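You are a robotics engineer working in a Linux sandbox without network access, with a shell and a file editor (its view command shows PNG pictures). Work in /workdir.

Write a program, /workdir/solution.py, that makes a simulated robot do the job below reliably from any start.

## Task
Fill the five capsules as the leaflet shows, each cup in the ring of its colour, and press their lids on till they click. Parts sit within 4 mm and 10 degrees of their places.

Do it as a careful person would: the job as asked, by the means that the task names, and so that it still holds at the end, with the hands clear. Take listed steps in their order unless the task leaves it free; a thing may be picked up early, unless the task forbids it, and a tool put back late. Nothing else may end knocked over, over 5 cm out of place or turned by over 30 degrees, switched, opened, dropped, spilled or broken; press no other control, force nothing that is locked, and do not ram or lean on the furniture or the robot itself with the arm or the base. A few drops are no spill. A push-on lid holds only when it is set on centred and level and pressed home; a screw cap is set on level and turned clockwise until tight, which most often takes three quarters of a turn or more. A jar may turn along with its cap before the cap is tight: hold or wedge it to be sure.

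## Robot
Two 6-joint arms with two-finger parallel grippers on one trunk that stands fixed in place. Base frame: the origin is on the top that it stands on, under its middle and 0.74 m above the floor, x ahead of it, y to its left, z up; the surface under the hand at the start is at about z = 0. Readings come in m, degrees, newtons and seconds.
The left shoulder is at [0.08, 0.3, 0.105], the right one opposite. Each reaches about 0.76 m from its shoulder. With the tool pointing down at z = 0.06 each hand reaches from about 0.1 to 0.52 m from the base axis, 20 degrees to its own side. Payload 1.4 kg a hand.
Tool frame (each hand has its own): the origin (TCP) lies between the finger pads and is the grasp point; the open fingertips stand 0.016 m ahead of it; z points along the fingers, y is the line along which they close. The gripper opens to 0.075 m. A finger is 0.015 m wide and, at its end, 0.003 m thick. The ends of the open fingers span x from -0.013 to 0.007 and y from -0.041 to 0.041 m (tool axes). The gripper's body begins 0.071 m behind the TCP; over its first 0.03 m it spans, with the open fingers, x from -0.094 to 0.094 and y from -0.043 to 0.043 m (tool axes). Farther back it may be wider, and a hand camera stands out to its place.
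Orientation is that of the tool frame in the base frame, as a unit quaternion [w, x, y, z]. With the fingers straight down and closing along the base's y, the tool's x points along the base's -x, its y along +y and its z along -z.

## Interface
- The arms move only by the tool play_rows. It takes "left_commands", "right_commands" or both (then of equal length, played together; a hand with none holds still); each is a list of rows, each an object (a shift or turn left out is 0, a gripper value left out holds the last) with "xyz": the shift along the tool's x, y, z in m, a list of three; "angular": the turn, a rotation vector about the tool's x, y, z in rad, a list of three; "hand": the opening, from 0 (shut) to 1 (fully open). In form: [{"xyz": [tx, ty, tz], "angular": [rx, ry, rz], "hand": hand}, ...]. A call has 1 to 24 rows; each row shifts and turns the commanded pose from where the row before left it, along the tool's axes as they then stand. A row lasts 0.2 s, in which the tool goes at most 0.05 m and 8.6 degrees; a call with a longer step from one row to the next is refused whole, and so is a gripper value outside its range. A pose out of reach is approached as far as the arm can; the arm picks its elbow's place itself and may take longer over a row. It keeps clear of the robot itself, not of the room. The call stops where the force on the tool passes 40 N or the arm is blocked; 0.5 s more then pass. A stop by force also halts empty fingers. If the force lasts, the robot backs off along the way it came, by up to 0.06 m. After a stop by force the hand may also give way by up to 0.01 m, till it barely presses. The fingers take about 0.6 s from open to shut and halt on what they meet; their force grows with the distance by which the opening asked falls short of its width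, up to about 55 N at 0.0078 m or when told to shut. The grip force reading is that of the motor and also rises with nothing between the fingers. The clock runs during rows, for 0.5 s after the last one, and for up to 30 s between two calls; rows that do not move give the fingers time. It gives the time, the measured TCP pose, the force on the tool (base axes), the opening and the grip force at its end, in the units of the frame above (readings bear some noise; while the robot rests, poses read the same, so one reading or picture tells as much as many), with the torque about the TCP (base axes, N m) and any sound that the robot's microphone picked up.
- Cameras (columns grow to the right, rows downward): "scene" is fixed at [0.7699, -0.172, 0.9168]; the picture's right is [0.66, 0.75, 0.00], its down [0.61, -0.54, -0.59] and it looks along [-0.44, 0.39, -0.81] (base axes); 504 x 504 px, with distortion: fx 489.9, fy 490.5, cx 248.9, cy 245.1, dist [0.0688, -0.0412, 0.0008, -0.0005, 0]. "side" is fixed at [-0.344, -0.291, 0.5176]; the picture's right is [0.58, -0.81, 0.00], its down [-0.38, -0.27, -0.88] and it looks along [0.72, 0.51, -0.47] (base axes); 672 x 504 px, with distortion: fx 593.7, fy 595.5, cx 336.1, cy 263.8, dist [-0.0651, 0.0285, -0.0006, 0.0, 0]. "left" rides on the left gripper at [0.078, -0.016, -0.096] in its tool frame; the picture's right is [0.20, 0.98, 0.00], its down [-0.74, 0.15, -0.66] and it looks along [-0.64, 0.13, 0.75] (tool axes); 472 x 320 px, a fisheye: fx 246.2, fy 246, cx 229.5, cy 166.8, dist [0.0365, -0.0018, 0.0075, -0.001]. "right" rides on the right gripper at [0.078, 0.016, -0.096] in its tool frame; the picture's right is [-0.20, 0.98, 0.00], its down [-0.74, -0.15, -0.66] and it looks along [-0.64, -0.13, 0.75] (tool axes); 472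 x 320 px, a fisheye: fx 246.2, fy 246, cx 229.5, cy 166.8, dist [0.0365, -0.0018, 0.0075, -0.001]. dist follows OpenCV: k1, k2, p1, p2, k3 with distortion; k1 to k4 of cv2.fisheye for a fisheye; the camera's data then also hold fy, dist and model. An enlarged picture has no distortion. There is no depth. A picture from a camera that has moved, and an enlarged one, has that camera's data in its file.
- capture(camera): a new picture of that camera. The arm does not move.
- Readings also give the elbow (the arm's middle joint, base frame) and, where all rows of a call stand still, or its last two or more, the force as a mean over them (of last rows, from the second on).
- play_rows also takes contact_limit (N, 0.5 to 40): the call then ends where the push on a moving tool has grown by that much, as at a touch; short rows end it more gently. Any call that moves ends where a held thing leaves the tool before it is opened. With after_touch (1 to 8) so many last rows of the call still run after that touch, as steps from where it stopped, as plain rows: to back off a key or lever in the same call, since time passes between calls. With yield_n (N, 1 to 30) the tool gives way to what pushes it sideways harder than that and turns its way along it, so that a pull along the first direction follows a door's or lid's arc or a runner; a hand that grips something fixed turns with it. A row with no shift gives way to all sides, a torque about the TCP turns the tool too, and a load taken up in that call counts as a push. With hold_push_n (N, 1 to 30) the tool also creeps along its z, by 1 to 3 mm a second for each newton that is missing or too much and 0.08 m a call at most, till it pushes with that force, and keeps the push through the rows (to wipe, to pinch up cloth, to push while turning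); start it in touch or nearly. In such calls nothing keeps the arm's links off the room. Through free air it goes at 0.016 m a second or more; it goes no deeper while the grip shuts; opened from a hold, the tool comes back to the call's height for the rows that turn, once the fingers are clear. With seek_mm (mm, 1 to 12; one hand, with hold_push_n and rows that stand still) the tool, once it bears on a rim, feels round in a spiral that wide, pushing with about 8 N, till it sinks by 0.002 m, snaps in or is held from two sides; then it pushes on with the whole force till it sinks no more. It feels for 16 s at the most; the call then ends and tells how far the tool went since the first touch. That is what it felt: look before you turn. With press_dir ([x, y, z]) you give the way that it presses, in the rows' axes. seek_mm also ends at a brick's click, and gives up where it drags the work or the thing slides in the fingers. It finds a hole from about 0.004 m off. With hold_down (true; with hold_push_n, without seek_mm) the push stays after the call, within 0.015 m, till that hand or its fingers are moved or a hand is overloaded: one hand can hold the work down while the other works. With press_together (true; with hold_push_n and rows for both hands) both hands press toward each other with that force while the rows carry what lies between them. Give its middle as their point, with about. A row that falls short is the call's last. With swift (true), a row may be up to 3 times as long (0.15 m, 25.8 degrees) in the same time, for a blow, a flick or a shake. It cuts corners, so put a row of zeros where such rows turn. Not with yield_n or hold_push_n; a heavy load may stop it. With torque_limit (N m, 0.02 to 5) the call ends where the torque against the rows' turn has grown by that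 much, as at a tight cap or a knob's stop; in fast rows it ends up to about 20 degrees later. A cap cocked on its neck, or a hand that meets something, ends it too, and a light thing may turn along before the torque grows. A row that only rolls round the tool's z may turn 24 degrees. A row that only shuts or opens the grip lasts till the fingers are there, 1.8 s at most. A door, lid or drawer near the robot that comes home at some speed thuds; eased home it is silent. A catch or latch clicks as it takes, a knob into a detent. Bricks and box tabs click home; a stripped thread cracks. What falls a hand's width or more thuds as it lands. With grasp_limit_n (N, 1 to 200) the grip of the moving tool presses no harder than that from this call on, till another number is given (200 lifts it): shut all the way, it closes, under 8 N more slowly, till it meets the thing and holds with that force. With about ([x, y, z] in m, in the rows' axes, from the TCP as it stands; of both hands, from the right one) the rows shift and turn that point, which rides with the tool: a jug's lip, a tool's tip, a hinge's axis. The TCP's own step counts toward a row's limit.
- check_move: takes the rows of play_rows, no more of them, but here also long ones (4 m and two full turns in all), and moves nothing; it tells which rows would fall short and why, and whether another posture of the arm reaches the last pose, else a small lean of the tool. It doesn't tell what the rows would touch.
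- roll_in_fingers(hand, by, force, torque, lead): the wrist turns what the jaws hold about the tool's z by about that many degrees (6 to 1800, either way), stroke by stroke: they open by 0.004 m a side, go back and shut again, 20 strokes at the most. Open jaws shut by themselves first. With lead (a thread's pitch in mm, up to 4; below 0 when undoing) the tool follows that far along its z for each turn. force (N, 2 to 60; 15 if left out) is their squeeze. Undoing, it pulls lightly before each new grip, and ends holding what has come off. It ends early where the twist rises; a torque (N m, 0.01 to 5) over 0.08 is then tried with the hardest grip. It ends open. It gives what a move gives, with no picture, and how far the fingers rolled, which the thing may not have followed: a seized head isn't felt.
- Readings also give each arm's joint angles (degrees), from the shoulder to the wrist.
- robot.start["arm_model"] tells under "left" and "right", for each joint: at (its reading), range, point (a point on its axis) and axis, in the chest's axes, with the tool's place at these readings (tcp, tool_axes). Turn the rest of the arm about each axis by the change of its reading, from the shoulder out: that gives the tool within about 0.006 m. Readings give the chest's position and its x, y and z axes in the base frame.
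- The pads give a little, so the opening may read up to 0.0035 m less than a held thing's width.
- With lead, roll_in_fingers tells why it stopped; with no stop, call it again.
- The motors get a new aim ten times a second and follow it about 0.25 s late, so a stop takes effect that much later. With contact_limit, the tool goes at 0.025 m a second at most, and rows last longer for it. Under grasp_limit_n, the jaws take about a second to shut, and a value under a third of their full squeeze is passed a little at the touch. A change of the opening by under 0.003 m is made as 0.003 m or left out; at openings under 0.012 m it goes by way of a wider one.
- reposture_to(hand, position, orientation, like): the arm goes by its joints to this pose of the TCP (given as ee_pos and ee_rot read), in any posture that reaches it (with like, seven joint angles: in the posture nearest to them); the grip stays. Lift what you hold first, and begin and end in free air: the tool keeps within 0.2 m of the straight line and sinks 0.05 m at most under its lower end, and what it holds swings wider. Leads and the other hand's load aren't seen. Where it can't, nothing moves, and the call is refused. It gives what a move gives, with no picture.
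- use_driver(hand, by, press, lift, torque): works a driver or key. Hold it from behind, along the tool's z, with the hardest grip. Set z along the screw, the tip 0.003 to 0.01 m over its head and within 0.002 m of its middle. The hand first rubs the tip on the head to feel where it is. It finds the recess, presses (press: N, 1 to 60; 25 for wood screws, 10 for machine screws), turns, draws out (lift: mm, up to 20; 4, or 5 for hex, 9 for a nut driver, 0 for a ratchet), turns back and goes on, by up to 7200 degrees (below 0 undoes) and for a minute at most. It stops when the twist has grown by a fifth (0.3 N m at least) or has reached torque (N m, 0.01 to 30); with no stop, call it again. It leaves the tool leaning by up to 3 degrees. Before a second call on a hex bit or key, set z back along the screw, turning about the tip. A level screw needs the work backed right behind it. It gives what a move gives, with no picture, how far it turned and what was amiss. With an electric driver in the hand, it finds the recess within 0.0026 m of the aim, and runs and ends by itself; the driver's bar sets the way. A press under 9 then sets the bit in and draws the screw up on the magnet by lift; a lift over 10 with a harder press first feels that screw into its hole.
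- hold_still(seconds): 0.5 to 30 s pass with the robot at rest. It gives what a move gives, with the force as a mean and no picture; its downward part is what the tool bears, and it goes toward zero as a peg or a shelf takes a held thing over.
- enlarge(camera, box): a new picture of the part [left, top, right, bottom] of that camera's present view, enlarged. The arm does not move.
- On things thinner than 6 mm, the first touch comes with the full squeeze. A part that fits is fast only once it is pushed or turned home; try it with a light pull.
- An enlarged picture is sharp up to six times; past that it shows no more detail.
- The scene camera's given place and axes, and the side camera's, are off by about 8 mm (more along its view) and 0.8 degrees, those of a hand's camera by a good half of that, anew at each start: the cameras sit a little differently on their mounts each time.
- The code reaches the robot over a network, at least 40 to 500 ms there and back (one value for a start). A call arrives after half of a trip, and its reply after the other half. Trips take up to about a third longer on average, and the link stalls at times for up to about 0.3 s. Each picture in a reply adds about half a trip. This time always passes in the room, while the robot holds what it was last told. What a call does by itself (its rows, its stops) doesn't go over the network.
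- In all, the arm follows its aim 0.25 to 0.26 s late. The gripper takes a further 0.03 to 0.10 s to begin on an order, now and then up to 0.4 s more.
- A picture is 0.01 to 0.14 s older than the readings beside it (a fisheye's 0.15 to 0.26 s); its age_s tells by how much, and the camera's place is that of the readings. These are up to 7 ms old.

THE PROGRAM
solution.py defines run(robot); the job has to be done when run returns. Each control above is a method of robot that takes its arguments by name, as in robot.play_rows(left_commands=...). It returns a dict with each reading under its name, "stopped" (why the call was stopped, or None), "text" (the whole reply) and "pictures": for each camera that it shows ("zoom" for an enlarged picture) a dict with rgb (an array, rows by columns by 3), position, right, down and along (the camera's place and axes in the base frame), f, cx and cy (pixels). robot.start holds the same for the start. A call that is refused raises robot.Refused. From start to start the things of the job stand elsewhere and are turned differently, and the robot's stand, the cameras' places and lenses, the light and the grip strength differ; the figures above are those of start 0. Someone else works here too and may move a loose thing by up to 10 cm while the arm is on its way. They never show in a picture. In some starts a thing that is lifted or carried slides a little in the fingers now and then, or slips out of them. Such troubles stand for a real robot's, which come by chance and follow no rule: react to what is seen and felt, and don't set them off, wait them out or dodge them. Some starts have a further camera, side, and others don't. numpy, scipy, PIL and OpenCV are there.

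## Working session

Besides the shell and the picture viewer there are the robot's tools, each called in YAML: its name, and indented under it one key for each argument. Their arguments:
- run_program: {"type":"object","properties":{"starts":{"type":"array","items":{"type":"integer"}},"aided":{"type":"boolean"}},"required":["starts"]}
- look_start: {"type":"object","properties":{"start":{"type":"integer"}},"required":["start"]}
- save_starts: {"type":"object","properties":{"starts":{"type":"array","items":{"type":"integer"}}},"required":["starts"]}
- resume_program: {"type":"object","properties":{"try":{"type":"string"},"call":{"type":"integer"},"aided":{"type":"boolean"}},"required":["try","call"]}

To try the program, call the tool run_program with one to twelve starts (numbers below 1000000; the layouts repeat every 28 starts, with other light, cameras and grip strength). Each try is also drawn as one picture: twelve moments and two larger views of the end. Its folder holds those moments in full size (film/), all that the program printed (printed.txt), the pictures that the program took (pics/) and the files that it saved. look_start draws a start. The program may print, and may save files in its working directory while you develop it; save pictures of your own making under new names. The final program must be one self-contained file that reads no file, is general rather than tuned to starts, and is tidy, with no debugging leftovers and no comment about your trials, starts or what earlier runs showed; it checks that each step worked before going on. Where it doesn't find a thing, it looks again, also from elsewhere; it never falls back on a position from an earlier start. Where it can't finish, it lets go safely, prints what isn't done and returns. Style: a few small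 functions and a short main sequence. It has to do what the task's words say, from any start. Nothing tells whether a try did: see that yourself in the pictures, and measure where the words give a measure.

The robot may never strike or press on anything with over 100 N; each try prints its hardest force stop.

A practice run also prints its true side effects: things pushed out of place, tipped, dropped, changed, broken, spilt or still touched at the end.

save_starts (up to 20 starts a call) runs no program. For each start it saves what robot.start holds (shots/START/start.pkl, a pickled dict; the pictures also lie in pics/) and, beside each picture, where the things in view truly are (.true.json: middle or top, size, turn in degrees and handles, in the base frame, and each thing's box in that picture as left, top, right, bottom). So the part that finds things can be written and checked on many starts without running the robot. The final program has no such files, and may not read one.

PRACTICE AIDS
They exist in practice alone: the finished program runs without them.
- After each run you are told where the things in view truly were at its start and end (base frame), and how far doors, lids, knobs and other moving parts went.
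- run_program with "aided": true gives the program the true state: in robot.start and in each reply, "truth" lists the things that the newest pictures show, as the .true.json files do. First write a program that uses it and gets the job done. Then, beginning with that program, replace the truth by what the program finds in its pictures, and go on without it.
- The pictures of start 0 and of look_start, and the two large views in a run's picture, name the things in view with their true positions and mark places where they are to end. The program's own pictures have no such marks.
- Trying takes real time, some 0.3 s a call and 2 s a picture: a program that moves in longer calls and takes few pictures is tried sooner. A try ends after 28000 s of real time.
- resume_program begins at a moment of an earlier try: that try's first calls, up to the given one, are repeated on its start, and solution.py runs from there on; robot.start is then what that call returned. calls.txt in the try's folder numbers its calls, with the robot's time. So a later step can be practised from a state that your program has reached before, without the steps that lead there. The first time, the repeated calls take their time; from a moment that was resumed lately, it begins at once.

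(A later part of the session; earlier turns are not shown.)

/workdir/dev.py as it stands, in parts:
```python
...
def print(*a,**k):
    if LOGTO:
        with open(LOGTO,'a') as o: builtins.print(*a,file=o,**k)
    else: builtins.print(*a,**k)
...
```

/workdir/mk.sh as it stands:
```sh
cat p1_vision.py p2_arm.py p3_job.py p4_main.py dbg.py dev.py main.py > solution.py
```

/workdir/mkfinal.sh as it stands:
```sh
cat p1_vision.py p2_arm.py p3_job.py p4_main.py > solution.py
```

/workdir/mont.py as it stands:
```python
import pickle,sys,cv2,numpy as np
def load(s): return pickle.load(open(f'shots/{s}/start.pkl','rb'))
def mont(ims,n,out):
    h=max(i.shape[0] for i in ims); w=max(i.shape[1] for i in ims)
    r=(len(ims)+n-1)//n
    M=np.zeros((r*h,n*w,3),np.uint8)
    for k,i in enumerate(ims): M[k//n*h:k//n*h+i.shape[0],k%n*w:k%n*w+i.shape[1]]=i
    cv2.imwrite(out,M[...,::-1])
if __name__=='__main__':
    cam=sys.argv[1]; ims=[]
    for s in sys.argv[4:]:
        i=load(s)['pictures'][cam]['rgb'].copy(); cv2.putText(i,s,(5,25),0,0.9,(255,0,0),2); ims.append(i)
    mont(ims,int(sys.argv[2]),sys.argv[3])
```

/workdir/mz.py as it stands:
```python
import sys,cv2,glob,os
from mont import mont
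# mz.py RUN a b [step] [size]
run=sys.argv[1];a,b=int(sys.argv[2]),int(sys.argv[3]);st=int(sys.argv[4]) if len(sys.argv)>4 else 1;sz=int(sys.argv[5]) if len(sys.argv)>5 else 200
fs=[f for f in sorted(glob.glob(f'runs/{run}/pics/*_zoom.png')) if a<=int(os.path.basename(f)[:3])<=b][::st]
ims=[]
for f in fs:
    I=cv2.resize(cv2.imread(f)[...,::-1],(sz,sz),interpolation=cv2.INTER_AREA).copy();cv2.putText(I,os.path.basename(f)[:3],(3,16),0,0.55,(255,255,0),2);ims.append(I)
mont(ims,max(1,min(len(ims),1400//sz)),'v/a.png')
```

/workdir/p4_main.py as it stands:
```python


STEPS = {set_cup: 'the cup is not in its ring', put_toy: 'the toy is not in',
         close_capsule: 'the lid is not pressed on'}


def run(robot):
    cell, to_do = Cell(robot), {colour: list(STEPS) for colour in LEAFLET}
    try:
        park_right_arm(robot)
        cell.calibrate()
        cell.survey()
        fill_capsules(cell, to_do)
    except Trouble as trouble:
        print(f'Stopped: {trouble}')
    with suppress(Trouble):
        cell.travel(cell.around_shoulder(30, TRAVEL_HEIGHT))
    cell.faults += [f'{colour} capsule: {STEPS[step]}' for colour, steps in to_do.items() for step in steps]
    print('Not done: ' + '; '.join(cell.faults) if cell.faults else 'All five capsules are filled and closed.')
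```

View /workdir/v/b.png

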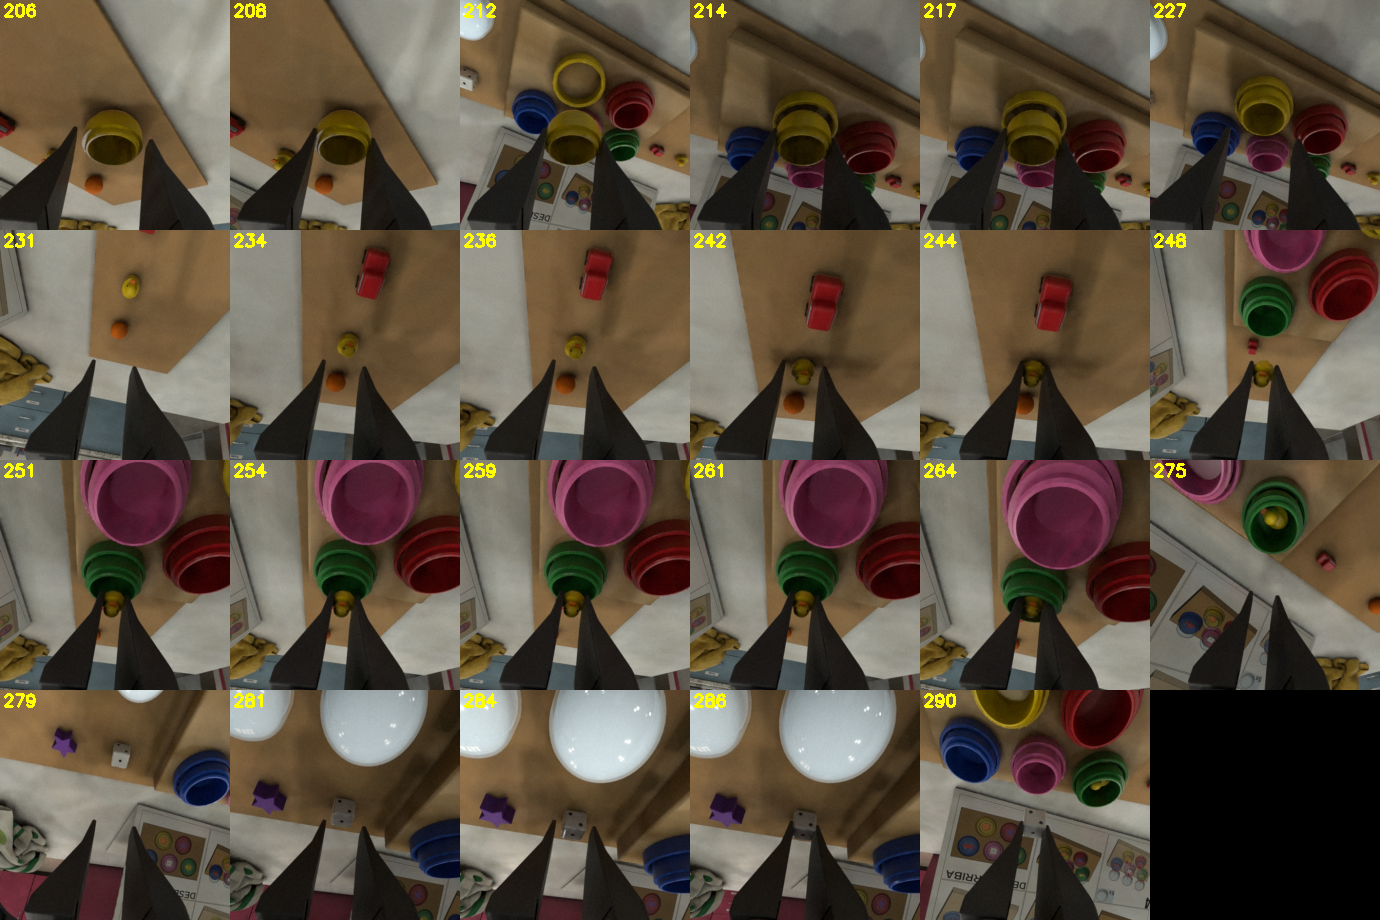

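View /workdir/v/a.png

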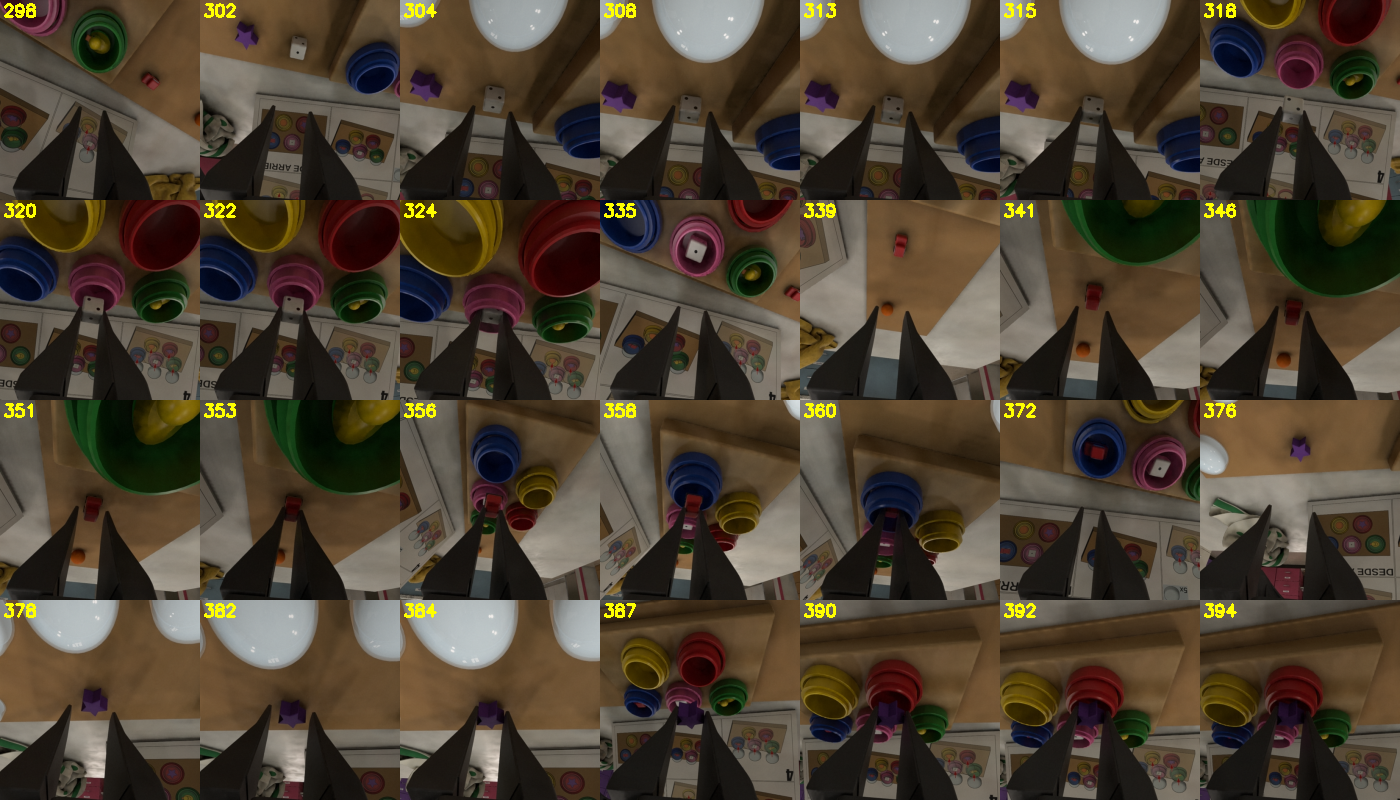

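```bash
cd /workdir && export OMP_NUM_THREADS=1 && cat ev8.py && sh mk.sh && python ev8.py 039,040 | grep -i "duck\|car\|ball" ; sh mkfinal.sh
```

```text
# per toy release: true drop, tip height from the pick (readings) and offset from the cup in tool axes
import sys,re,glob,pickle,numpy as np
from solution import *
import builtins;print=builtins.print
C=dict(duck='green',die='pink',car='blue',star='red',ball='yellow')
REST=dict(duck=42.3,die=40.3,car=39.3,star=38.6,ball=42.5)
R={k:[] for k in C}
for d in sorted(sum((glob.glob('runs/%s_*'%a) for a in sys.argv[1].split(',')),[])):
    L=open(d+'/log.txt').read().split('\n');log={}
    f=open(d+'/log.pkl','rb')
    while True:
        try:n,k,a,r=pickle.load(f);log[n]=r
        except EOFError:break
    for i,l in enumerate(L):
        m=re.match(r'\s+release (duck|die|car|star|ball)',l)
        if not m: continue
        t=m.group(1)
        g=[int(re.match(r'\s*\[(\d+)\]',q).group(1)) for q in L[i:i+2] if '] grip' in q][-1]
        hold=[q for q in L[:i] if 'hold [' in q][-1];hold=np.array(re.search(r'hold \[([^\]]*)\]',hold).group(1).split(),float)
        tr=lambda n,*w:next((np.r_[np.array(x['centre'])*1e3,x['yaw'],x['tilt']] for x in log[n].get('truth') or [] if all(q in x['name'] for q in w)),np.full(5,np.nan))
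        w,x,y,z=log[g]['left_ee_rot'];ax=about_z(yaw_of(pose_of((0,0,0),Rotation.from_quat([x,y,z,w]).as_matrix())))[:2,:2]
        a,c=tr(g-1,t),tr(g-1,C[t],'cup');a2,c2=tr(g+2,t),tr(g+2,C[t],'cup')
        drop=a[2]-REST[t];tips=hold[2]*.94-hold[0]*.342*-1-16*.94-.8*.342
        R[t].append('%-7s op %.1f>%.1f z %.1f drop %4.1f hold %s tips %4.1f  off x%+.1f y%+.1f | after x%+.1f y%+.1f cup moved %+d %+d %+d'%(d[5:].replace('start',''),log[g-1]['left_opening']*1e3,log[g]['left_opening']*1e3,log[g]['left_ee_pos'][2]*1e3,drop,hold[:3],drop+tips,*((a-c)[:2]@ax),*((a2-c2)[:2]@ax),*np.nan_to_num((c2-c)[:3])))
for t in R:
    print(t);[print('  ',x) for x in R[t]]
duck
car
ball
```

```bash
cd /workdir && export OMP_NUM_THREADS=1 && python ev8.py 039,040 | awk '/^die|^star/{s=1} /^duck|^car|^ball/{s=0} !s' | cut -c1-150; grep -h "release duck\|inspect duck\|release car\|inspect car" runs/040_*/log.txt
```

```text
duck
   039_28  op 17.4>20.4 z 64.4 drop 14.7 hold [ 2.3  0.5 21.1] tips 20.0  off x+0.7 y+0.7 | after x+1.4 y+0.1 cup moved +1 +0 +0
   039_29  op 17.3>20.2 z 61.8 drop 15.7 hold [ 2.6  0.5 21. ] tips 21.0  off x+2.1 y+0.8 | after x+2.1 y+0.8 cup moved +0 +0 +0
   039_34  op 17.3>20.3 z 68.0 drop 15.7 hold [ 2.4  0.7 21.5] tips 21.4  off x+0.8 y+0.6 | after x+0.2 y+1.4 cup moved -1 -1 +0
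   039_36  op 17.5>20.3 z 67.5 drop 14.7 hold [ 2.7  0.5 20.7] tips 19.8  off x+0.7 y+0.7 | after x+0.7 y+0.7 cup moved +0 +0 +0
   039_38  op 17.3>20.4 z 70.7 drop 14.7 hold [ 2.9  0.4 20.4] tips 19.6  off x+1.6 y+1.2 | after x+2.2 y+0.4 cup moved +0 +0 +0
   039_40  op 17.2>20.0 z 71.4 drop 14.7 hold [ 3.7  0.4 21.7] tips 21.0  off x+0.0 y+1.4 | after x+0.0 y+1.4 cup moved +0 +0 +0
   039_41  op 17.5>20.3 z 64.0 drop 13.7 hold [ 3.4  0.6 21.4] tips 19.7  off x+0.0 y+0.0 | after x-0.7 y+0.7 cup moved -1 +0 +0
   039_44  op 17.3>20.2 z 65.0 drop 14.7 hold [ 2.3  0.7 21.7] tips 20.6  off x+0.6 y+0.8 | after x+0.6 y+0.8 cup moved +0 +0 +0
   040_34  op 17.3>20.3 z 66.1 drop 13.7 hold [ 3.1  0.7 20.9] tips 19.1  off x+0.2 y+1.4 | after x+0.2 y+1.4 cup moved +0 +0 +0
   040_45  op 17.3>20.4 z 64.3 drop 12.7 hold [ 4.4  0.6 21.7] tips 19.3  off x-0.7 y+0.7 | after x-0.7 y+0.7 cup moved +0 +0 +0
   040_46  op 17.3>20.3 z 62.9 drop 13.7 hold [ 3.7  0.6 22.2] tips 20.5  off x+0.7 y+0.7 | after x+0.7 y+0.7 cup moved +0 +0 +0
   040_47  op 17.3>20.4 z 67.2 drop 13.7 hold [ 3.7  0.7 20.8] tips 19.2  off x+0.8 y+0.6 | after x+0.8 y+0.6 cup moved +0 +0 +0
   040_51  op 17.5>20.4 z 69.5 drop 13.7 hold [ 3.2  0.6 20.7] tips 18.9  off x+1.4 y-0.1 | after x+0.7 y+0.7 cup moved +0 +0 +0
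   040_52  op 17.1>20.3 z 64.0 drop 14.7 hold [ 2.7  0.6 21.2] tips 20.2  off x+1.4 y+1.4 | after x+1.4 y+1.4 cup moved +0 +0 +0
   040_53  op 17.4>20.4 z 67.3 drop 13.7 hold [ 2.4  0.8 21.2] tips 19.1  off x+0.1 y+1.4 | after x+0.8 y+2.1 cup moved +0 +0 +0
car
   039_28  op 12.6>15.6 z 58.0 drop -0.3 hold [ 6.  -0.3 27.5] tips 12.3  off x+0.7 y-0.7 | after x+0.7 y+0.7 cup moved +0 +0 +1
   039_29  op 12.6>15.5 z 57.4 drop  1.7 hold [ 5.6 -0.3 26.8] tips 13.5  off x+1.4 y+0.1 | after x+0.7 y+0.7 cup moved -1 +0 +0
   039_36  op 12.6>15.4 z 61.3 drop -0.3 hold [ 6.9 -0.1 28. ] tips 13.1  off x+0.0 y+0.0 | after x+0.0 y+0.0 cup moved +1 +0 +1
   039_38  op 12.5>15.6 z 62.2 drop  0.7 hold [ 6.  -0.2 26.7] tips 12.5  off x+0.8 y+0.6 | after x+0.8 y+0.6 cup moved +0 +0 +0
   039_40  op 12.4>15.6 z 60.9 drop -0.3 hold [ 5.9 -0.1 26.2] tips 11.0  off x+0.0 y+0.0 | after x+0.7 y+0.7 cup moved +0 +0 +1
   039_41  op 12.6>15.4 z 56.9 drop -0.3 hold [ 6.5 -0.2 26.5] tips 11.5  off x+0.0 y+0.0 | after x+0.7 y+0.7 cup moved +0 +1 +1
   039_44  op 12.5>15.4 z 57.6 drop -0.3 hold [ 6.7  0.1 27.1] tips 12.2  off x+1.4 y+0.1 | after x+2.0 y+0.9 cup moved +0 +0 +1
   040_34  op 12.5>15.5 z 58.0 drop -0.3 hold [ 5.9  0.3 26.6] tips 11.4  off x+0.0 y+0.0 | after x+0.8 y+0.6 cup moved +0 +0 +1
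   040_45  op 12.6>15.6 z 57.2 drop -0.3 hold [ 6.   0.3 27.4] tips 12.2  off x+0.0 y+0.0 | after x+0.8 y+0.7 cup moved +0 +0 +1
   040_46  op 12.5>15.5 z 57.0 drop  0.7 hold [ 6.5 -0.  26.2] tips 12.2  off x-0.7 y+0.7 | after x-0.7 y+0.7 cup moved +0 +0 +0
   040_47  op 12.5>15.5 z 61.3 drop -0.3 hold [ 7.3 -0.1 27.5] tips 12.7  off x+0.0 y+0.0 | after x+0.0 y+0.0 cup moved +0 +0 +1
   040_51  op 11.6>15.1 z 63.6 drop -0.3 hold [ 7.  -0.1 28.5] tips 13.6  off x+0.7 y-0.8 | after x+0.7 y-0.8 cup moved +0 +0 +1
   040_52  op 12.6>15.7 z 58.3 drop -0.3 hold [ 6.4  0.1 27.9] tips 12.8  off x+0.0 y+0.0 | after x+0.7 y+2.1 cup moved +0 +0 +1
   040_53  op 11.4>14.4 z 61.2 drop -0.3 hold [ 6.5 -0.3 28.1] tips 13.0  off x+0.0 y+0.0 | after x-0.7 y+0.7 cup moved +0 +0 +1
ball
   039_28  op 22.9>24.8 z 78.2 drop 24.5 hold [ 3.5 -0.2 23.9] tips 32.8  off x+0.5 y-0.9 | after x+0.5 y-0.9 cup moved +0 +0 +0
   039_29  op 23.0>27.0 z 71.6 drop 24.5 hold [ 6.3  0.  24.7] tips 34.6  off x+1.4 y-0.3 | after x+1.4 y-0.3 cup moved +0 +0 +0
   039_36  op 23.1>26.9 z 81.4 drop 23.5 hold [ 4.2  0.1 24.2] tips 32.4  off x+0.8 y+0.6 | after x+0.8 y+0.6 cup moved +0 +0 +0
   039_38  op 23.0>24.0 z 84.3 drop 22.5 hold [ 3.6  0.  23.9] tips 30.9  off x+0.9 y+0.5 | after x+0.9 y+0.5 cup moved +0 +0 +0
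   039_40  op 23.2>27.2 z 83.1 drop 23.5 hold [ 3.4 -0.  22.8] tips 30.8  off x+0.9 y+0.5 | after x+0.9 y+0.5 cup moved +0 +0 +0
   039_41  op 23.1>26.9 z 76.9 drop 23.5 hold [ 4.4 -0.  24.4] tips 32.6  off x+0.0 y+0.0 | after x+0.0 y+0.0 cup moved +0 +0 +0
   039_44  op 23.0>26.9 z 75.0 drop 23.5 hold [ 3.8 -0.1 23.1] tips 31.2  off x+0.0 y+0.0 | after x+0.0 y+0.0 cup moved +0 +0 +0
   040_34  op 23.0>27.0 z 80.5 drop 24.5 hold [ 3.7  0.1 23.1] tips 32.2  off x-0.5 y+0.9 | after x-0.5 y+0.9 cup moved +0 +0 +0
   040_45  op 23.1>26.9 z 77.1 drop 24.5 hold [ 3.9  0.1 23.1] tips 32.2  off x+0.0 y+0.0 | after x+0.0 y+0.0 cup moved +0 +0 +0
   040_46  op 23.0>27.0 z 73.4 drop 22.5 hold [ 5.1  0.2 24.7] tips 32.1  off x+0.0 y+0.0 | after x+0.8 y+0.5 cup moved +0 +0 +0
   040_47  op 23.0>26.0 z 77.7 drop 23.5 hold [ 2.6  0.1 21.5] tips 29.3  off x+0.9 y+0.5 | after x+2.2 y+0.1 cup moved +2 +0 +0
   040_51  op 23.0>27.0 z 83.4 drop 23.5 hold [ 3.2 -0.1 23.7] tips 31.6  off x+0.9 y+0.5 | after x+0.9 y+0.5 cup moved +0 +0 +0
   040_52  op 22.7>25.9 z 78.1 drop 24.5 hold [ 4.4  0.1 23.9] tips 33.2  off x+2.2 y+0.2 | after x+6.9 y-1.6 cup moved +0 +0 +0
   040_53  op 22.8>24.0 z 81.4 drop 23.5 hold [ 4.1  0.  25.1] tips 33.2  off x+0.0 y+0.0 | after x-0.5 y+0.9 cup moved +0 +0 +0
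   release duck est [ 0.8 -0.5 12.5 -0.1 -0.1  0. ] true ['[438. 166.  56.] y-136 t2']
   inspect duck [ 0.2 -2.3  0.   0.  -0.   0.3] m1.00 s1.00
   release car est [-0.1 -0.   3.8  0.3  0.  -0.7] true ['[341.  70.  39.] y-135 t0']
   inspect car [ 1.4 -1.5 -0.  -0.   0.   0.4] m1.00 s1.00
   release duck est [-0.3 -0.1 12.3  0.1 -0.  -0.9] true ['[438. 167.  55.] y-135 t3']
   inspect duck [-0.6 -1.1 -0.  -0.   0.   0.7] m1.00 s1.00
   release car est [-0.   0.1  4.3 -0.1 -0.1  0.7] true ['[341.  71.  39.] y-133 t0']
   inspect car [ 0.9 -1.  -0.  -0.   0.   3.9] m1.00 s1.00
   release duck est [ 0.4  0.5 12.5  0.2  0.4 -0.6] true ['[438. 165.  56.] y-135 t1']
   inspect duck [-1.5 -1.4  0.   0.  -0.   0.1] m1.00 s1.00
   release car est [ 0.2 -0.9  3.7  0.1 -0.1  0.1] true ['[342.  71.  40.] y-136 t1']
   inspect car [ 1.  -0.4 -0.   0.   0.  -0. ] m1.00 s1.00
   release duck est [-0.2 -0.3 12.9 -0.1 -0.1 -0.1] true ['[438. 166.  56.] y-136 t3']
   inspect duck [-0.4 -1.4  0.   0.  -0.   0. ] m1.00 s1.00
   release car est [-0.2 -0.8  4.1 -0.1 -0.   0.2] true ['[342.  71.  39.] y-135 t0']
   inspect car [ 1.3 -0.1 -0.  -0.   0.  -0.7] m1.00 s1.00
   release duck est [ 0.2  0.3 12.5  0.6 -0.2 -1.1] true ['[437. 167.  56.] y-127 t3']
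   inspect duck [-1.2 -2.1  0.   0.   0.   6.7] m1.00 s1.00
   release car est [-0.4  0.1  4.1  0.5 -0.2 -0.4] true ['[341.  72.  39.] y-134 t1']
   inspect car [ 0.3 -0.2 -0.  -0.   0.  -0.1] m1.00 s1.00
   release duck est [ 0.4 -0.2 13.   0.1 -0.4 -0. ] true ['[438. 165.  57.] y-137 t1']
   inspect duck [-1.2 -2.3  0.   0.  -0.  -1.8] m1.00 s1.00
   release car est [ 0.3  0.2  3.4 -0.6  0.   0.7] true ['[341.  72.  39.] y-135 t0']
   inspect car [ 1.5 -1.4 -0.  -0.   0.  -1.4] m1.00 s1.00
   release duck est [-0.8  0.  12.7 -0.2  0.6  0.7] true ['[438. 167.  56.] y-135 t2']
   inspect duck [-0.5 -2.5  0.  -0.  -0.  -0.1] m1.00 s1.00
   release car est [ 0.3  0.4  3.1  0.5  0.2 -0.8] true ['[341.  71.  39.] y-135 t2']
   inspect car [ 1.9 -0.4 -0.  -0.   0.  -0.7] m1.00 s1.00
```

```bash
cd /workdir && cat > tz.py <<'EOF'
import sys,cv2,glob,os,json,numpy as np
from mont import mont
# find pictures in which the green cup's mouth is seen from above and crop it
run=sys.argv[1];P=np.array(eval(sys.argv[2]));ims=[]
for f in sorted(glob.glob(f'runs/{run}/pics/*_zoom.png')):
    n=int(os.path.basename(f)[:3])
    if n<int(sys.argv[3]): continue
    j=json.load(open(f[:-3]+'json'));d=P-j['position'];z=d@j['along']
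    if z<.03: continue
    u=np.array([d@j['right'],d@j['down']])/z*j['f']+[j['cx'],j['cy']]
    I=cv2.imread(f)[...,::-1]
    if u.min()<20 or u.max()>len(I)-20 or -d[2]/np.linalg.norm(d)<.8: continue
    r=.045/z*j['f'];M=np.array([[230/2/r,0,115-u[0]*115/r],[0,115/r,115-u[1]*115/r]])
    C=cv2.warpAffine(np.ascontiguousarray(I),M,(230,230),flags=cv2.INTER_CUBIC);C=np.uint8(255*(C/255)**.7);cv2.putText(C,str(n),(3,16),0,.55,(255,255,0),2);ims.append(C)
mont(ims,min(6,len(ims)),'v/a.png')
EOF
python tz.py 043_start61 "(.438,.167,.05)" 265
```

```text
(no output)
```

View /workdir/v/a.png

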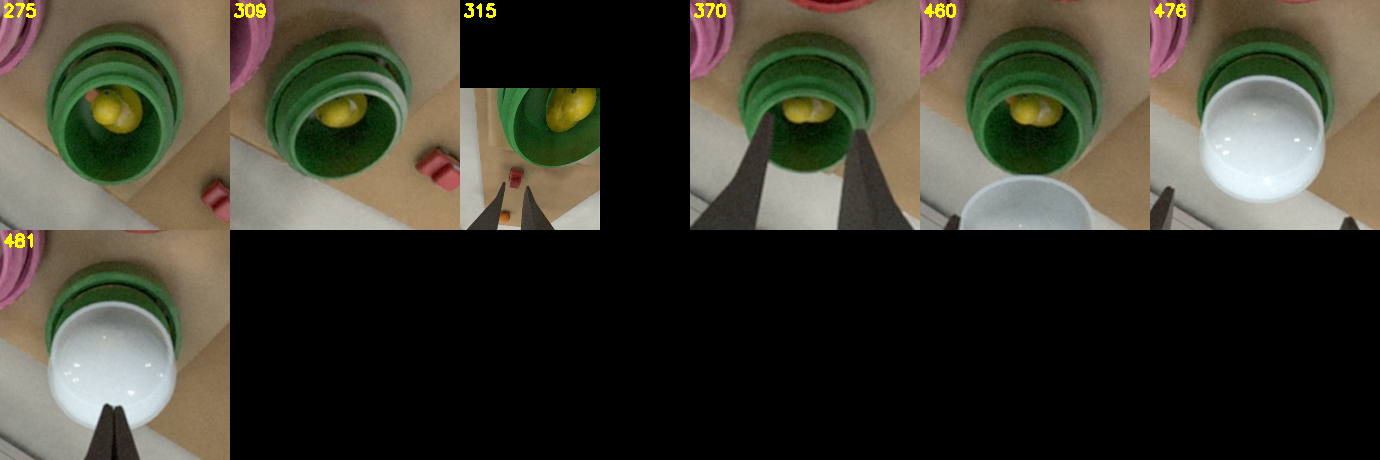

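```bash
cd /workdir && cat > cm.py <<'EOF'
import sys,glob,os
run=sys.argv[1];c=[l.split() for l in open(f'runs/{run}/calls.txt')];e=[int(x[0]) for x in c if x[3]=='enlarge']
p=[int(os.path.basename(f)[:3]) for f in sorted(glob.glob(f'runs/{run}/pics/*_zoom.png'))]
m=dict(zip(e,p));a,b=int(sys.argv[2]),int(sys.argv[3]);lo=min(k for k in m if m[k]>=a);hi=max(k for k in m if m[k]<=b)
print(len(e),len(p),'; '.join('%s %s%s'%(x[0],x[1],' PIC%d'%m[int(x[0])] if x[3]=='enlarge' else ' R' if x[3][0]=='r' else '') for x in c if lo<=int(x[0])<=hi))
EOF
python cm.py 043_start61 455 500; python cm.py 043_start61 259 276; python cm.py 043_start66 356 373
cat > solution.py <<'EOF'
def show(tag, r):
    t = r.get('truth') or []
    t = t['things'] if isinstance(t, dict) else t
    print(tag, round(r['left_opening'] * 1e3, 1), [(x['name'], x['centre'], x['yaw'], x['tilt']) for x in t if 'duck' in x['name'] or 'green' in x['name'] or ('lid' in x['name'] and x['centre'][2] > .05)])
def run(robot):
    show('start', robot.capture(camera='left') | {'left_opening': robot.start['left_opening']})
    show('start', robot.capture(camera='scene') | {'left_opening': robot.start['left_opening']})
    show('open', robot.play_rows(left_commands=[{'hand': (robot.start['left_opening'] + .009) / .075}, {}], grasp_limit_n=1))
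EOF
```

```text
161 161 409 613.5 PIC456; 410 614.4 R; 411 619.9; 412 620.0 PIC460; 413 622.8; 414 622.9 PIC462; 415 624.1; 416 625.2; 417 626.9; 418 628.7; 419 630.9; 420 631.1 PIC468; 421 632.9; 422 635.0; 423 635.1 PIC471; 424 635.5 PIC472; 425 635.8 PIC473; 426 637.2; 427 639.4; 428 639.5 PIC476; 429 643.1; 430 645.1; 431 646.8; 432 648.4; 433 648.5 PIC481; 434 650.7; 435 652.3; 436 654.0; 437 655.6; 438 657.4; 439 658.2 R; 440 660.5; 441 661.9; 442 662.8 R; 443 667.2; 444 667.3 PIC493; 445 670.8; 446 671.0 PIC495
161 161 223 338.8 PIC259; 224 340.7; 225 340.8 PIC261; 226 343.7; 227 343.8 PIC264; 228 345.0; 229 346.0; 230 347.6; 231 348.6; 232 350.8; 233 352.6; 234 353.6; 235 355.9; 236 359.9; 237 360.0 PIC275
171 171 313 472.4 PIC356; 314 475.1; 315 475.2 PIC358; 316 478.5; 317 478.7 PIC360; 318 480.7; 319 481.9; 320 482.9; 321 484.0; 322 485.0; 323 487.2; 324 488.2; 325 489.8; 326 492.0; 327 496.9; 328 497.0 PIC372
```

resume_program:
  try: "043_start61"
  call: 425
  aided: true

```text
start 61: the program ran to its end; ended at 638 s after 3 calls; force stops 0; side effects: none; picture: runs/044_start61/film.png
truly, at the start (base frame, m): capsule holder middle [0.368, 0.141, 0.024], turned -135.0 degrees; green capsule cup middle [0.54, 0.367, 0.021], turned -135.0 degrees; toy duck middle [0.549, 0.269, 0.017], turned -135.0 degrees; pink capsule cup middle [0.637, 0.357, 0.021], turned -135.0 degrees; toy die middle [0.284, 0.004, 0.015], turned -135.0 degrees; blue capsule cup middle [0.583, 0.411, 0.021], turned -135.0 degrees; toy car middle [0.506, 0.226, 0.014], turned -135.0 degrees; red capsule cup middle [0.452, 0.279, 0.021], turned -135.0 degrees; star eraser middle [0.241, -0.041, 0.014], turned -135.0 degrees; yellow capsule cup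 middle [0.496, 0.323, 0.021], turned -135.0 degrees; bouncy ball middle [0.593, 0.313, 0.017], turned -135.0 degrees; clear capsule lid middle [0.152, -0.128, 0.019], turned -135.0 degrees; clear capsule lid middle [0.23, 0.057, 0.019], turned -135.0 degrees; clear capsule lid middle [0.186, 0.013, 0.019], turned -135.0 degrees; clear capsule lid middle [0.142, -0.03, 0.019], turned -135.0 degrees; clear capsule lid middle [0.098, -0.074, 0.019], turned -135.0 degrees
truly, at the end (base frame, m): capsule holder middle [0.368, 0.141, 0.024], turned -135.0 degrees; green capsule cup middle [0.439, 0.166, 0.043], turned -158.0 degrees; toy duck middle [0.435, 0.168, 0.042], turned -135.0 degrees; pink capsule cup middle [0.389, 0.119, 0.043], turned -165.0 degrees; toy die middle [0.388, 0.119, 0.04], turned -135.0 degrees; blue capsule cup middle [0.342, 0.072, 0.043], turned 170.0 degrees; toy car middle [0.341, 0.071, 0.039], turned -135.0 degrees; red capsule cup middle [0.369, 0.186, 0.043], turned -164.0 degrees; star eraser middle [0.37, 0.186, 0.039], turned -135.0 degrees; yellow capsule cup middle [0.321, 0.14, 0.043], turned -165.0 degrees; bouncy ball middle [0.32, 0.14, 0.042], turned 103.0 degrees; clear capsule lid middle [0.152, -0.128, 0.019], turned -135.0 degrees; clear capsule lid middle [0.23, 0.057, 0.019], turned -135.0 degrees; clear capsule lid middle [0.186, 0.013, 0.019], turned -135.0 degrees; clear capsule lid middle [0.142, -0.03, 0.019], turned -135.0 degrees; clear capsule lid middle [0.439, 0.166, 0.066], turned -63.0 degrees
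start 47.0 [('green capsule cup', [0.439, 0.166, 0.043], -158.0, 0), ('toy duck', [0.435, 0.168, 0.042], -135.0, 0), ('clear capsule lid', [0.44, 0.166, 0.071], -63.0, 1)]
start 47.0 [('green capsule cup', [0.439, 0.166, 0.043], -158.0, 0), ('toy duck', [0.435, 0.168, 0.042], -135.0, 0), ('clear capsule lid', [0.44, 0.166, 0.071], -63.0, 1)]
open 56.2 [('green capsule cup', [0.439, 0.166, 0.043], -158.0, 0), ('toy duck', [0.435, 0.168, 0.042], -135.0, 0), ('clear capsule lid', [0.439, 0.166, 0.066], -63.0, 0)]
```

```bash
cd /workdir && python mz.py 043_start61 355 450 1 230; python cm.py 043_start61 355 385
```

```text
161 161 313 474.9 PIC356; 314 477.8; 315 477.9 PIC358; 316 480.2; 317 480.3 PIC360; 318 481.5; 319 482.5; 320 483.6; 321 485.3; 322 488.0; 323 489.2; 324 490.2; 325 492.5; 326 495.7; 327 495.8 PIC370; 328 497.3; 329 498.2 R; 330 501.5; 331 501.7 PIC375; 332 505.2; 333 505.3 PIC377; 334 507.7; 335 509.6; 336 511.2; 337 512.8; 338 514.5; 339 514.6 PIC383
```

View /workdir/v/a.png

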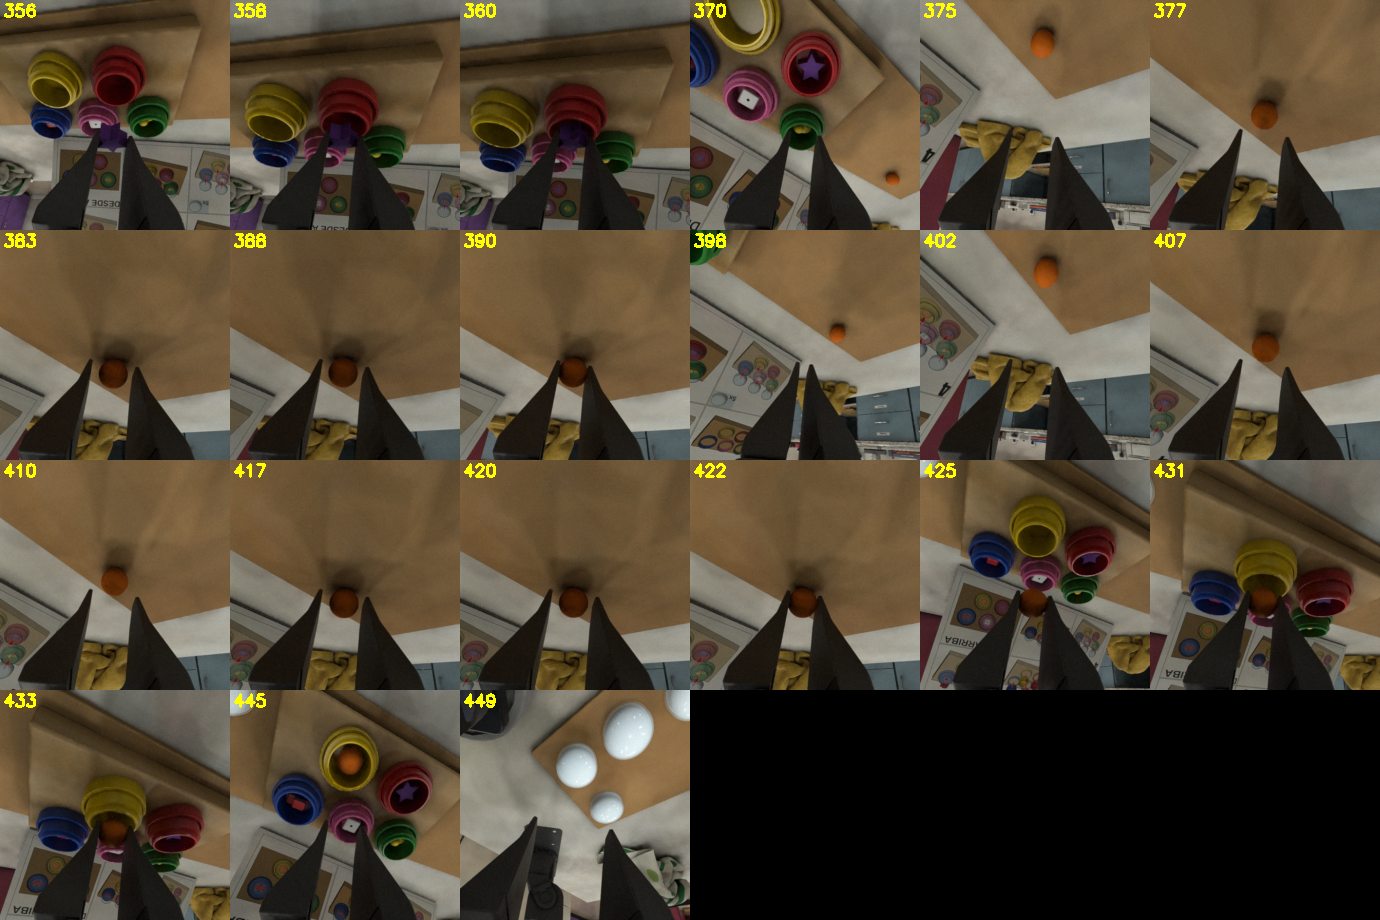

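```bash
cd /workdir && cat > dz.py <<'EOF'
import sys,cv2,glob,os,json,numpy as np
from mont import mont
ims=[]
for s in sys.argv[1:]:
    run='043_start'+s
    fs=sorted(glob.glob(f'runs/{run}/pics/*_zoom.png'));J=[json.load(open(f[:-3]+'json')) for f in fs]
    # the duck's inspection: first picture that follows a gap of >=10 after 200
    N=[int(os.path.basename(f)[:3]) for f in fs]
    for k in range(1,len(N)):
        I=cv2.imread(fs[k-1])[...,::-1];p=np.array(J[k-1]['position'])
        if N[k]-N[k-1]>=11 and N[k]>200 and abs(p[0]-.36)<.05 and abs(p[1]-.09)<.05 and I[230:280,190:260,1].mean()>1.1*I[230:280,190:260,0].mean()*.8 and J[k]['position'][0]>.39: break
    for j,box in((k-6,(170,220,290,340)),(k-2,(170,220,290,340)),(k-1,(170,220,290,340)),(k,(150,40,330,220))):
        I=cv2.imread(fs[j])[...,::-1];C=cv2.resize(I[box[1]:box[3],box[0]:box[2]],(230,230),interpolation=cv2.INTER_CUBIC);C=np.uint8(255*(C/255)**.65).copy()
        cv2.putText(C,'%s:%d'%(s,N[j]),(3,16),0,.55,(255,255,0),2);ims.append(C)
mont(ims,4,'v/a.png')
EOF
python dz.py 61 60 55 64
```

```text
(no output)
```

View /workdir/v/a.png

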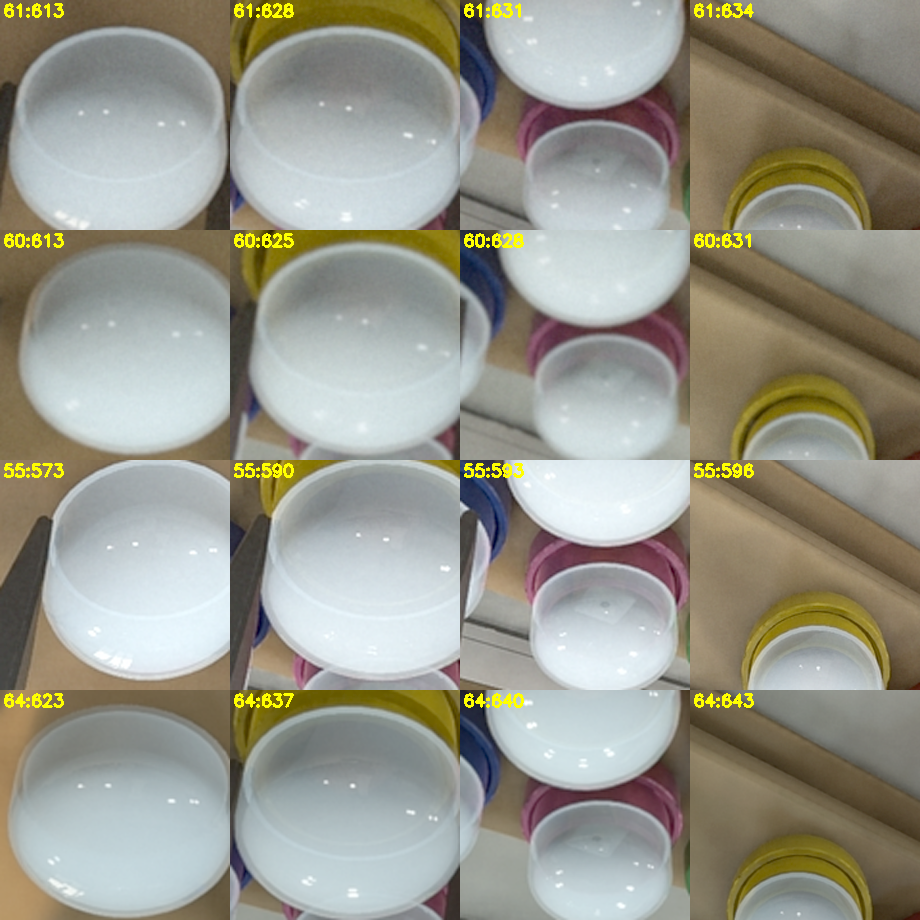

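```bash
cd /workdir && cat > dz.py <<'EOF'
import sys,cv2,glob,os,json,numpy as np
from mont import mont
ims=[]
for s in sys.argv[1:]:
    run='043_start'+s
    fs=sorted(glob.glob(f'runs/{run}/pics/*_zoom.png'));J=[json.load(open(f[:-3]+'json')) for f in fs]
    N=[int(os.path.basename(f)[:3]) for f in fs]
    c=[l.split() for l in open(f'runs/{run}/calls.txt')];e=[int(x[0]) for x in c if x[3]=='enlarge']
    k=next(k for k in range(1,len(e)) if e[k]>150 and e[k]-e[k-1]==10 and all(x[3]=='play_rows' for x in c[e[k-1]:e[k]-1]))
    for j,box in((k-3,(170,220,290,340)),(k-2,(170,220,290,340)),(k-1,(170,220,290,340)),(k,(140,30,320,210))):
        I=cv2.imread(fs[j])[...,::-1];C=cv2.resize(I[box[1]:box[3],box[0]:box[2]],(280,280),interpolation=cv2.INTER_CUBIC);C=np.uint8(255*(C/255)**.65).copy()
        cv2.putText(C,'%s:%d'%(s,N[j]),(3,16),0,.55,(255,255,0),2);ims.append(C)
mont(ims,4,'v/a.png')
EOF
python dz.py 61 60 55 64
```

```text
(no output)
```

View /workdir/v/a.png

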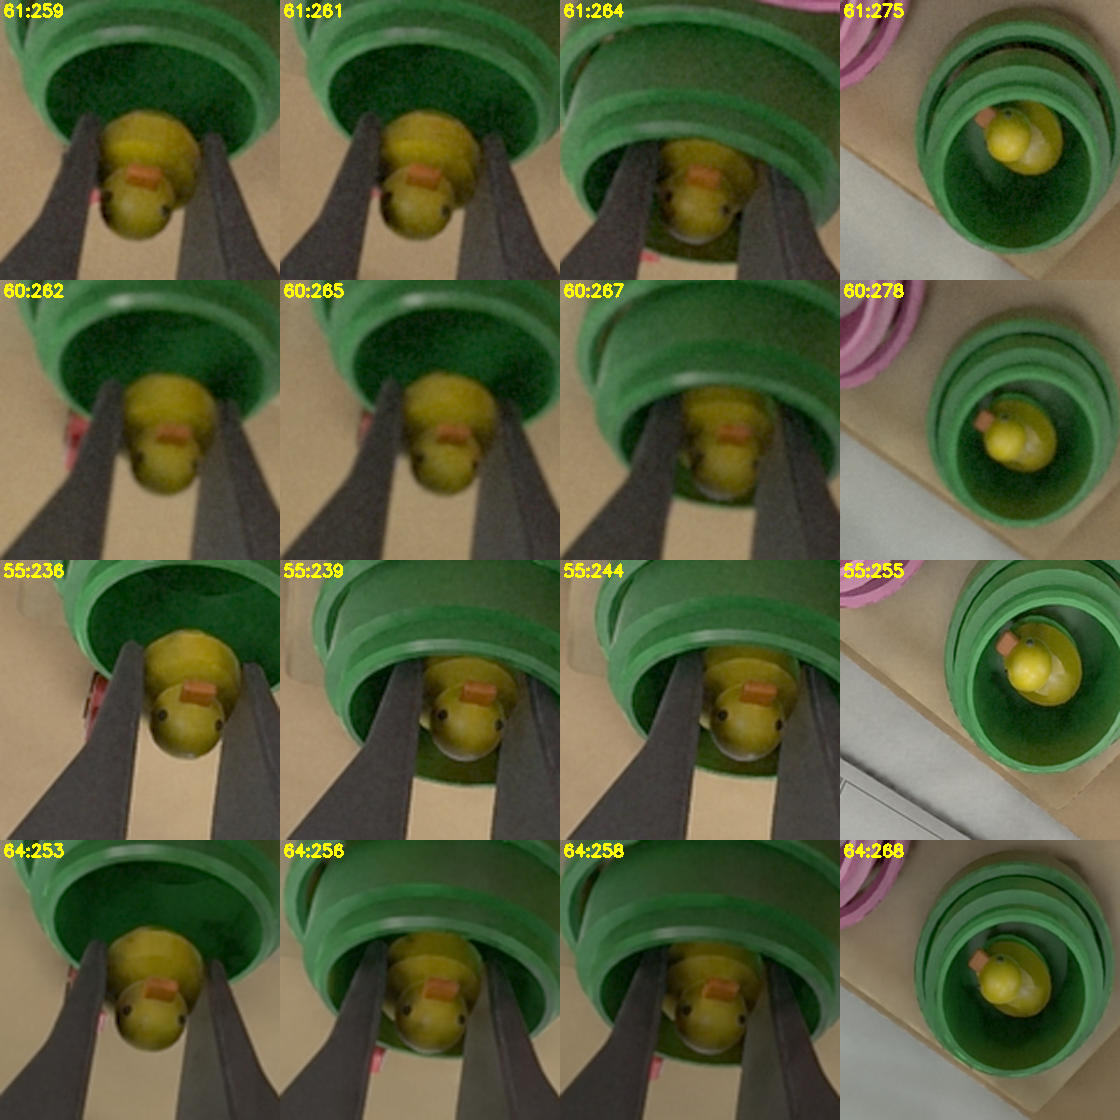

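```bash
cd /workdir && cat > dz2.py <<'EOF'
import sys,cv2,glob,os,json,numpy as np
for s in sys.argv[1:]:
    run='043_start'+s
    fs=sorted(glob.glob(f'runs/{run}/pics/*_zoom.png'));J=[json.load(open(f[:-3]+'json')) for f in fs]
    N=[int(os.path.basename(f)[:3]) for f in fs]
    c=[l.split() for l in open(f'runs/{run}/calls.txt')];e=[int(x[0]) for x in c if x[3]=='enlarge']
    k=next(k for k in range(1,len(e)) if e[k]>150 and e[k]-e[k-1]==10 and all(x[3]=='play_rows' for x in c[e[k-1]:e[k]-1]))
    out=[]
    for j in range(k-8,k):
        R=np.array([J[j][q] for q in('right','down','along')]).T
        M=np.array([[.2,.98,0],[-.74,.15,-.66],[-.64,.13,.75]]).T
        T=R@M.T
        out.append('%d:z%.0f r%+.1f'%(N[j],J[j]['position'][2]*1e3,np.degrees(np.arcsin(T[2,1]))))
    print(s,' '.join(out))
EOF
python dz2.py 54 55 56 57 59 60 61 62 63 64 65 66; python mz.py 043_start61 242 264 1 460
```

```text
54 268:z117 r-4.0 271:z91 r-4.3 273:z91 r-4.3 276:z198 r-5.0 278:z147 r-7.6 282:z147 r-8.0 284:z133 r-7.7 286:z132 r-7.8
55 221:z116 r+0.9 227:z89 r+1.0 229:z89 r+1.0 232:z190 r+1.3 234:z144 r-1.7 236:z145 r-2.4 239:z127 r-2.9 244:z128 r-3.1
56 220:z185 r-3.4 222:z114 r+1.0 224:z90 r+1.2 226:z90 r+1.1 229:z188 r+1.9 233:z145 r-0.8 236:z147 r-1.4 238:z130 r-3.4
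57 241:z111 r+4.1 247:z88 r+4.5 249:z88 r+4.5 252:z185 r+5.7 257:z142 r+3.7 260:z144 r+3.6 262:z126 r+3.3 266:z126 r+3.6
59 250:z88 r-0.3 255:z88 r-0.6 257:z88 r-0.6 260:z194 r-0.7 264:z146 r-3.1 267:z147 r-3.3 269:z130 r-3.5 272:z130 r-3.0
60 246:z115 r-0.8 250:z89 r-0.7 252:z89 r-0.8 254:z89 r-0.8 258:z191 r-0.1 262:z146 r-3.1 265:z147 r-3.6 267:z130 r-3.8
61 242:z85 r+1.3 244:z85 r+1.4 248:z188 r+1.4 251:z139 r-0.9 254:z142 r-1.5 259:z142 r-1.8 261:z140 r-4.7 264:z124 r-6.4
62 235:z120 r-4.2 241:z93 r-4.3 243:z93 r-4.3 246:z196 r-2.8 249:z152 r-6.3 251:z153 r-6.5 254:z135 r-6.3 259:z138 r-7.0
63 216:z189 r-4.1 218:z120 r+0.8 225:z92 r+0.9 228:z93 r+0.6 230:z93 r+0.6 233:z193 r+1.4 236:z146 r+2.0 238:z130 r+2.4
64 242:z119 r-2.5 244:z93 r-2.4 246:z93 r-2.4 249:z194 r-1.9 251:z150 r-4.9 253:z151 r-4.9 256:z136 r-5.6 258:z134 r-5.0
65 245:z88 r+1.3 249:z88 r+1.3 251:z88 r+1.3 255:z189 r+2.6 259:z142 r-0.0 262:z145 r-0.5 264:z128 r+0.4 266:z127 r+0.5
66 267:z122 r-5.9 273:z96 r-5.6 275:z94 r-5.2 277:z94 r-5.2 281:z199 r-4.8 283:z152 r-8.9 285:z156 r-9.2 287:z138 r-9.7
```

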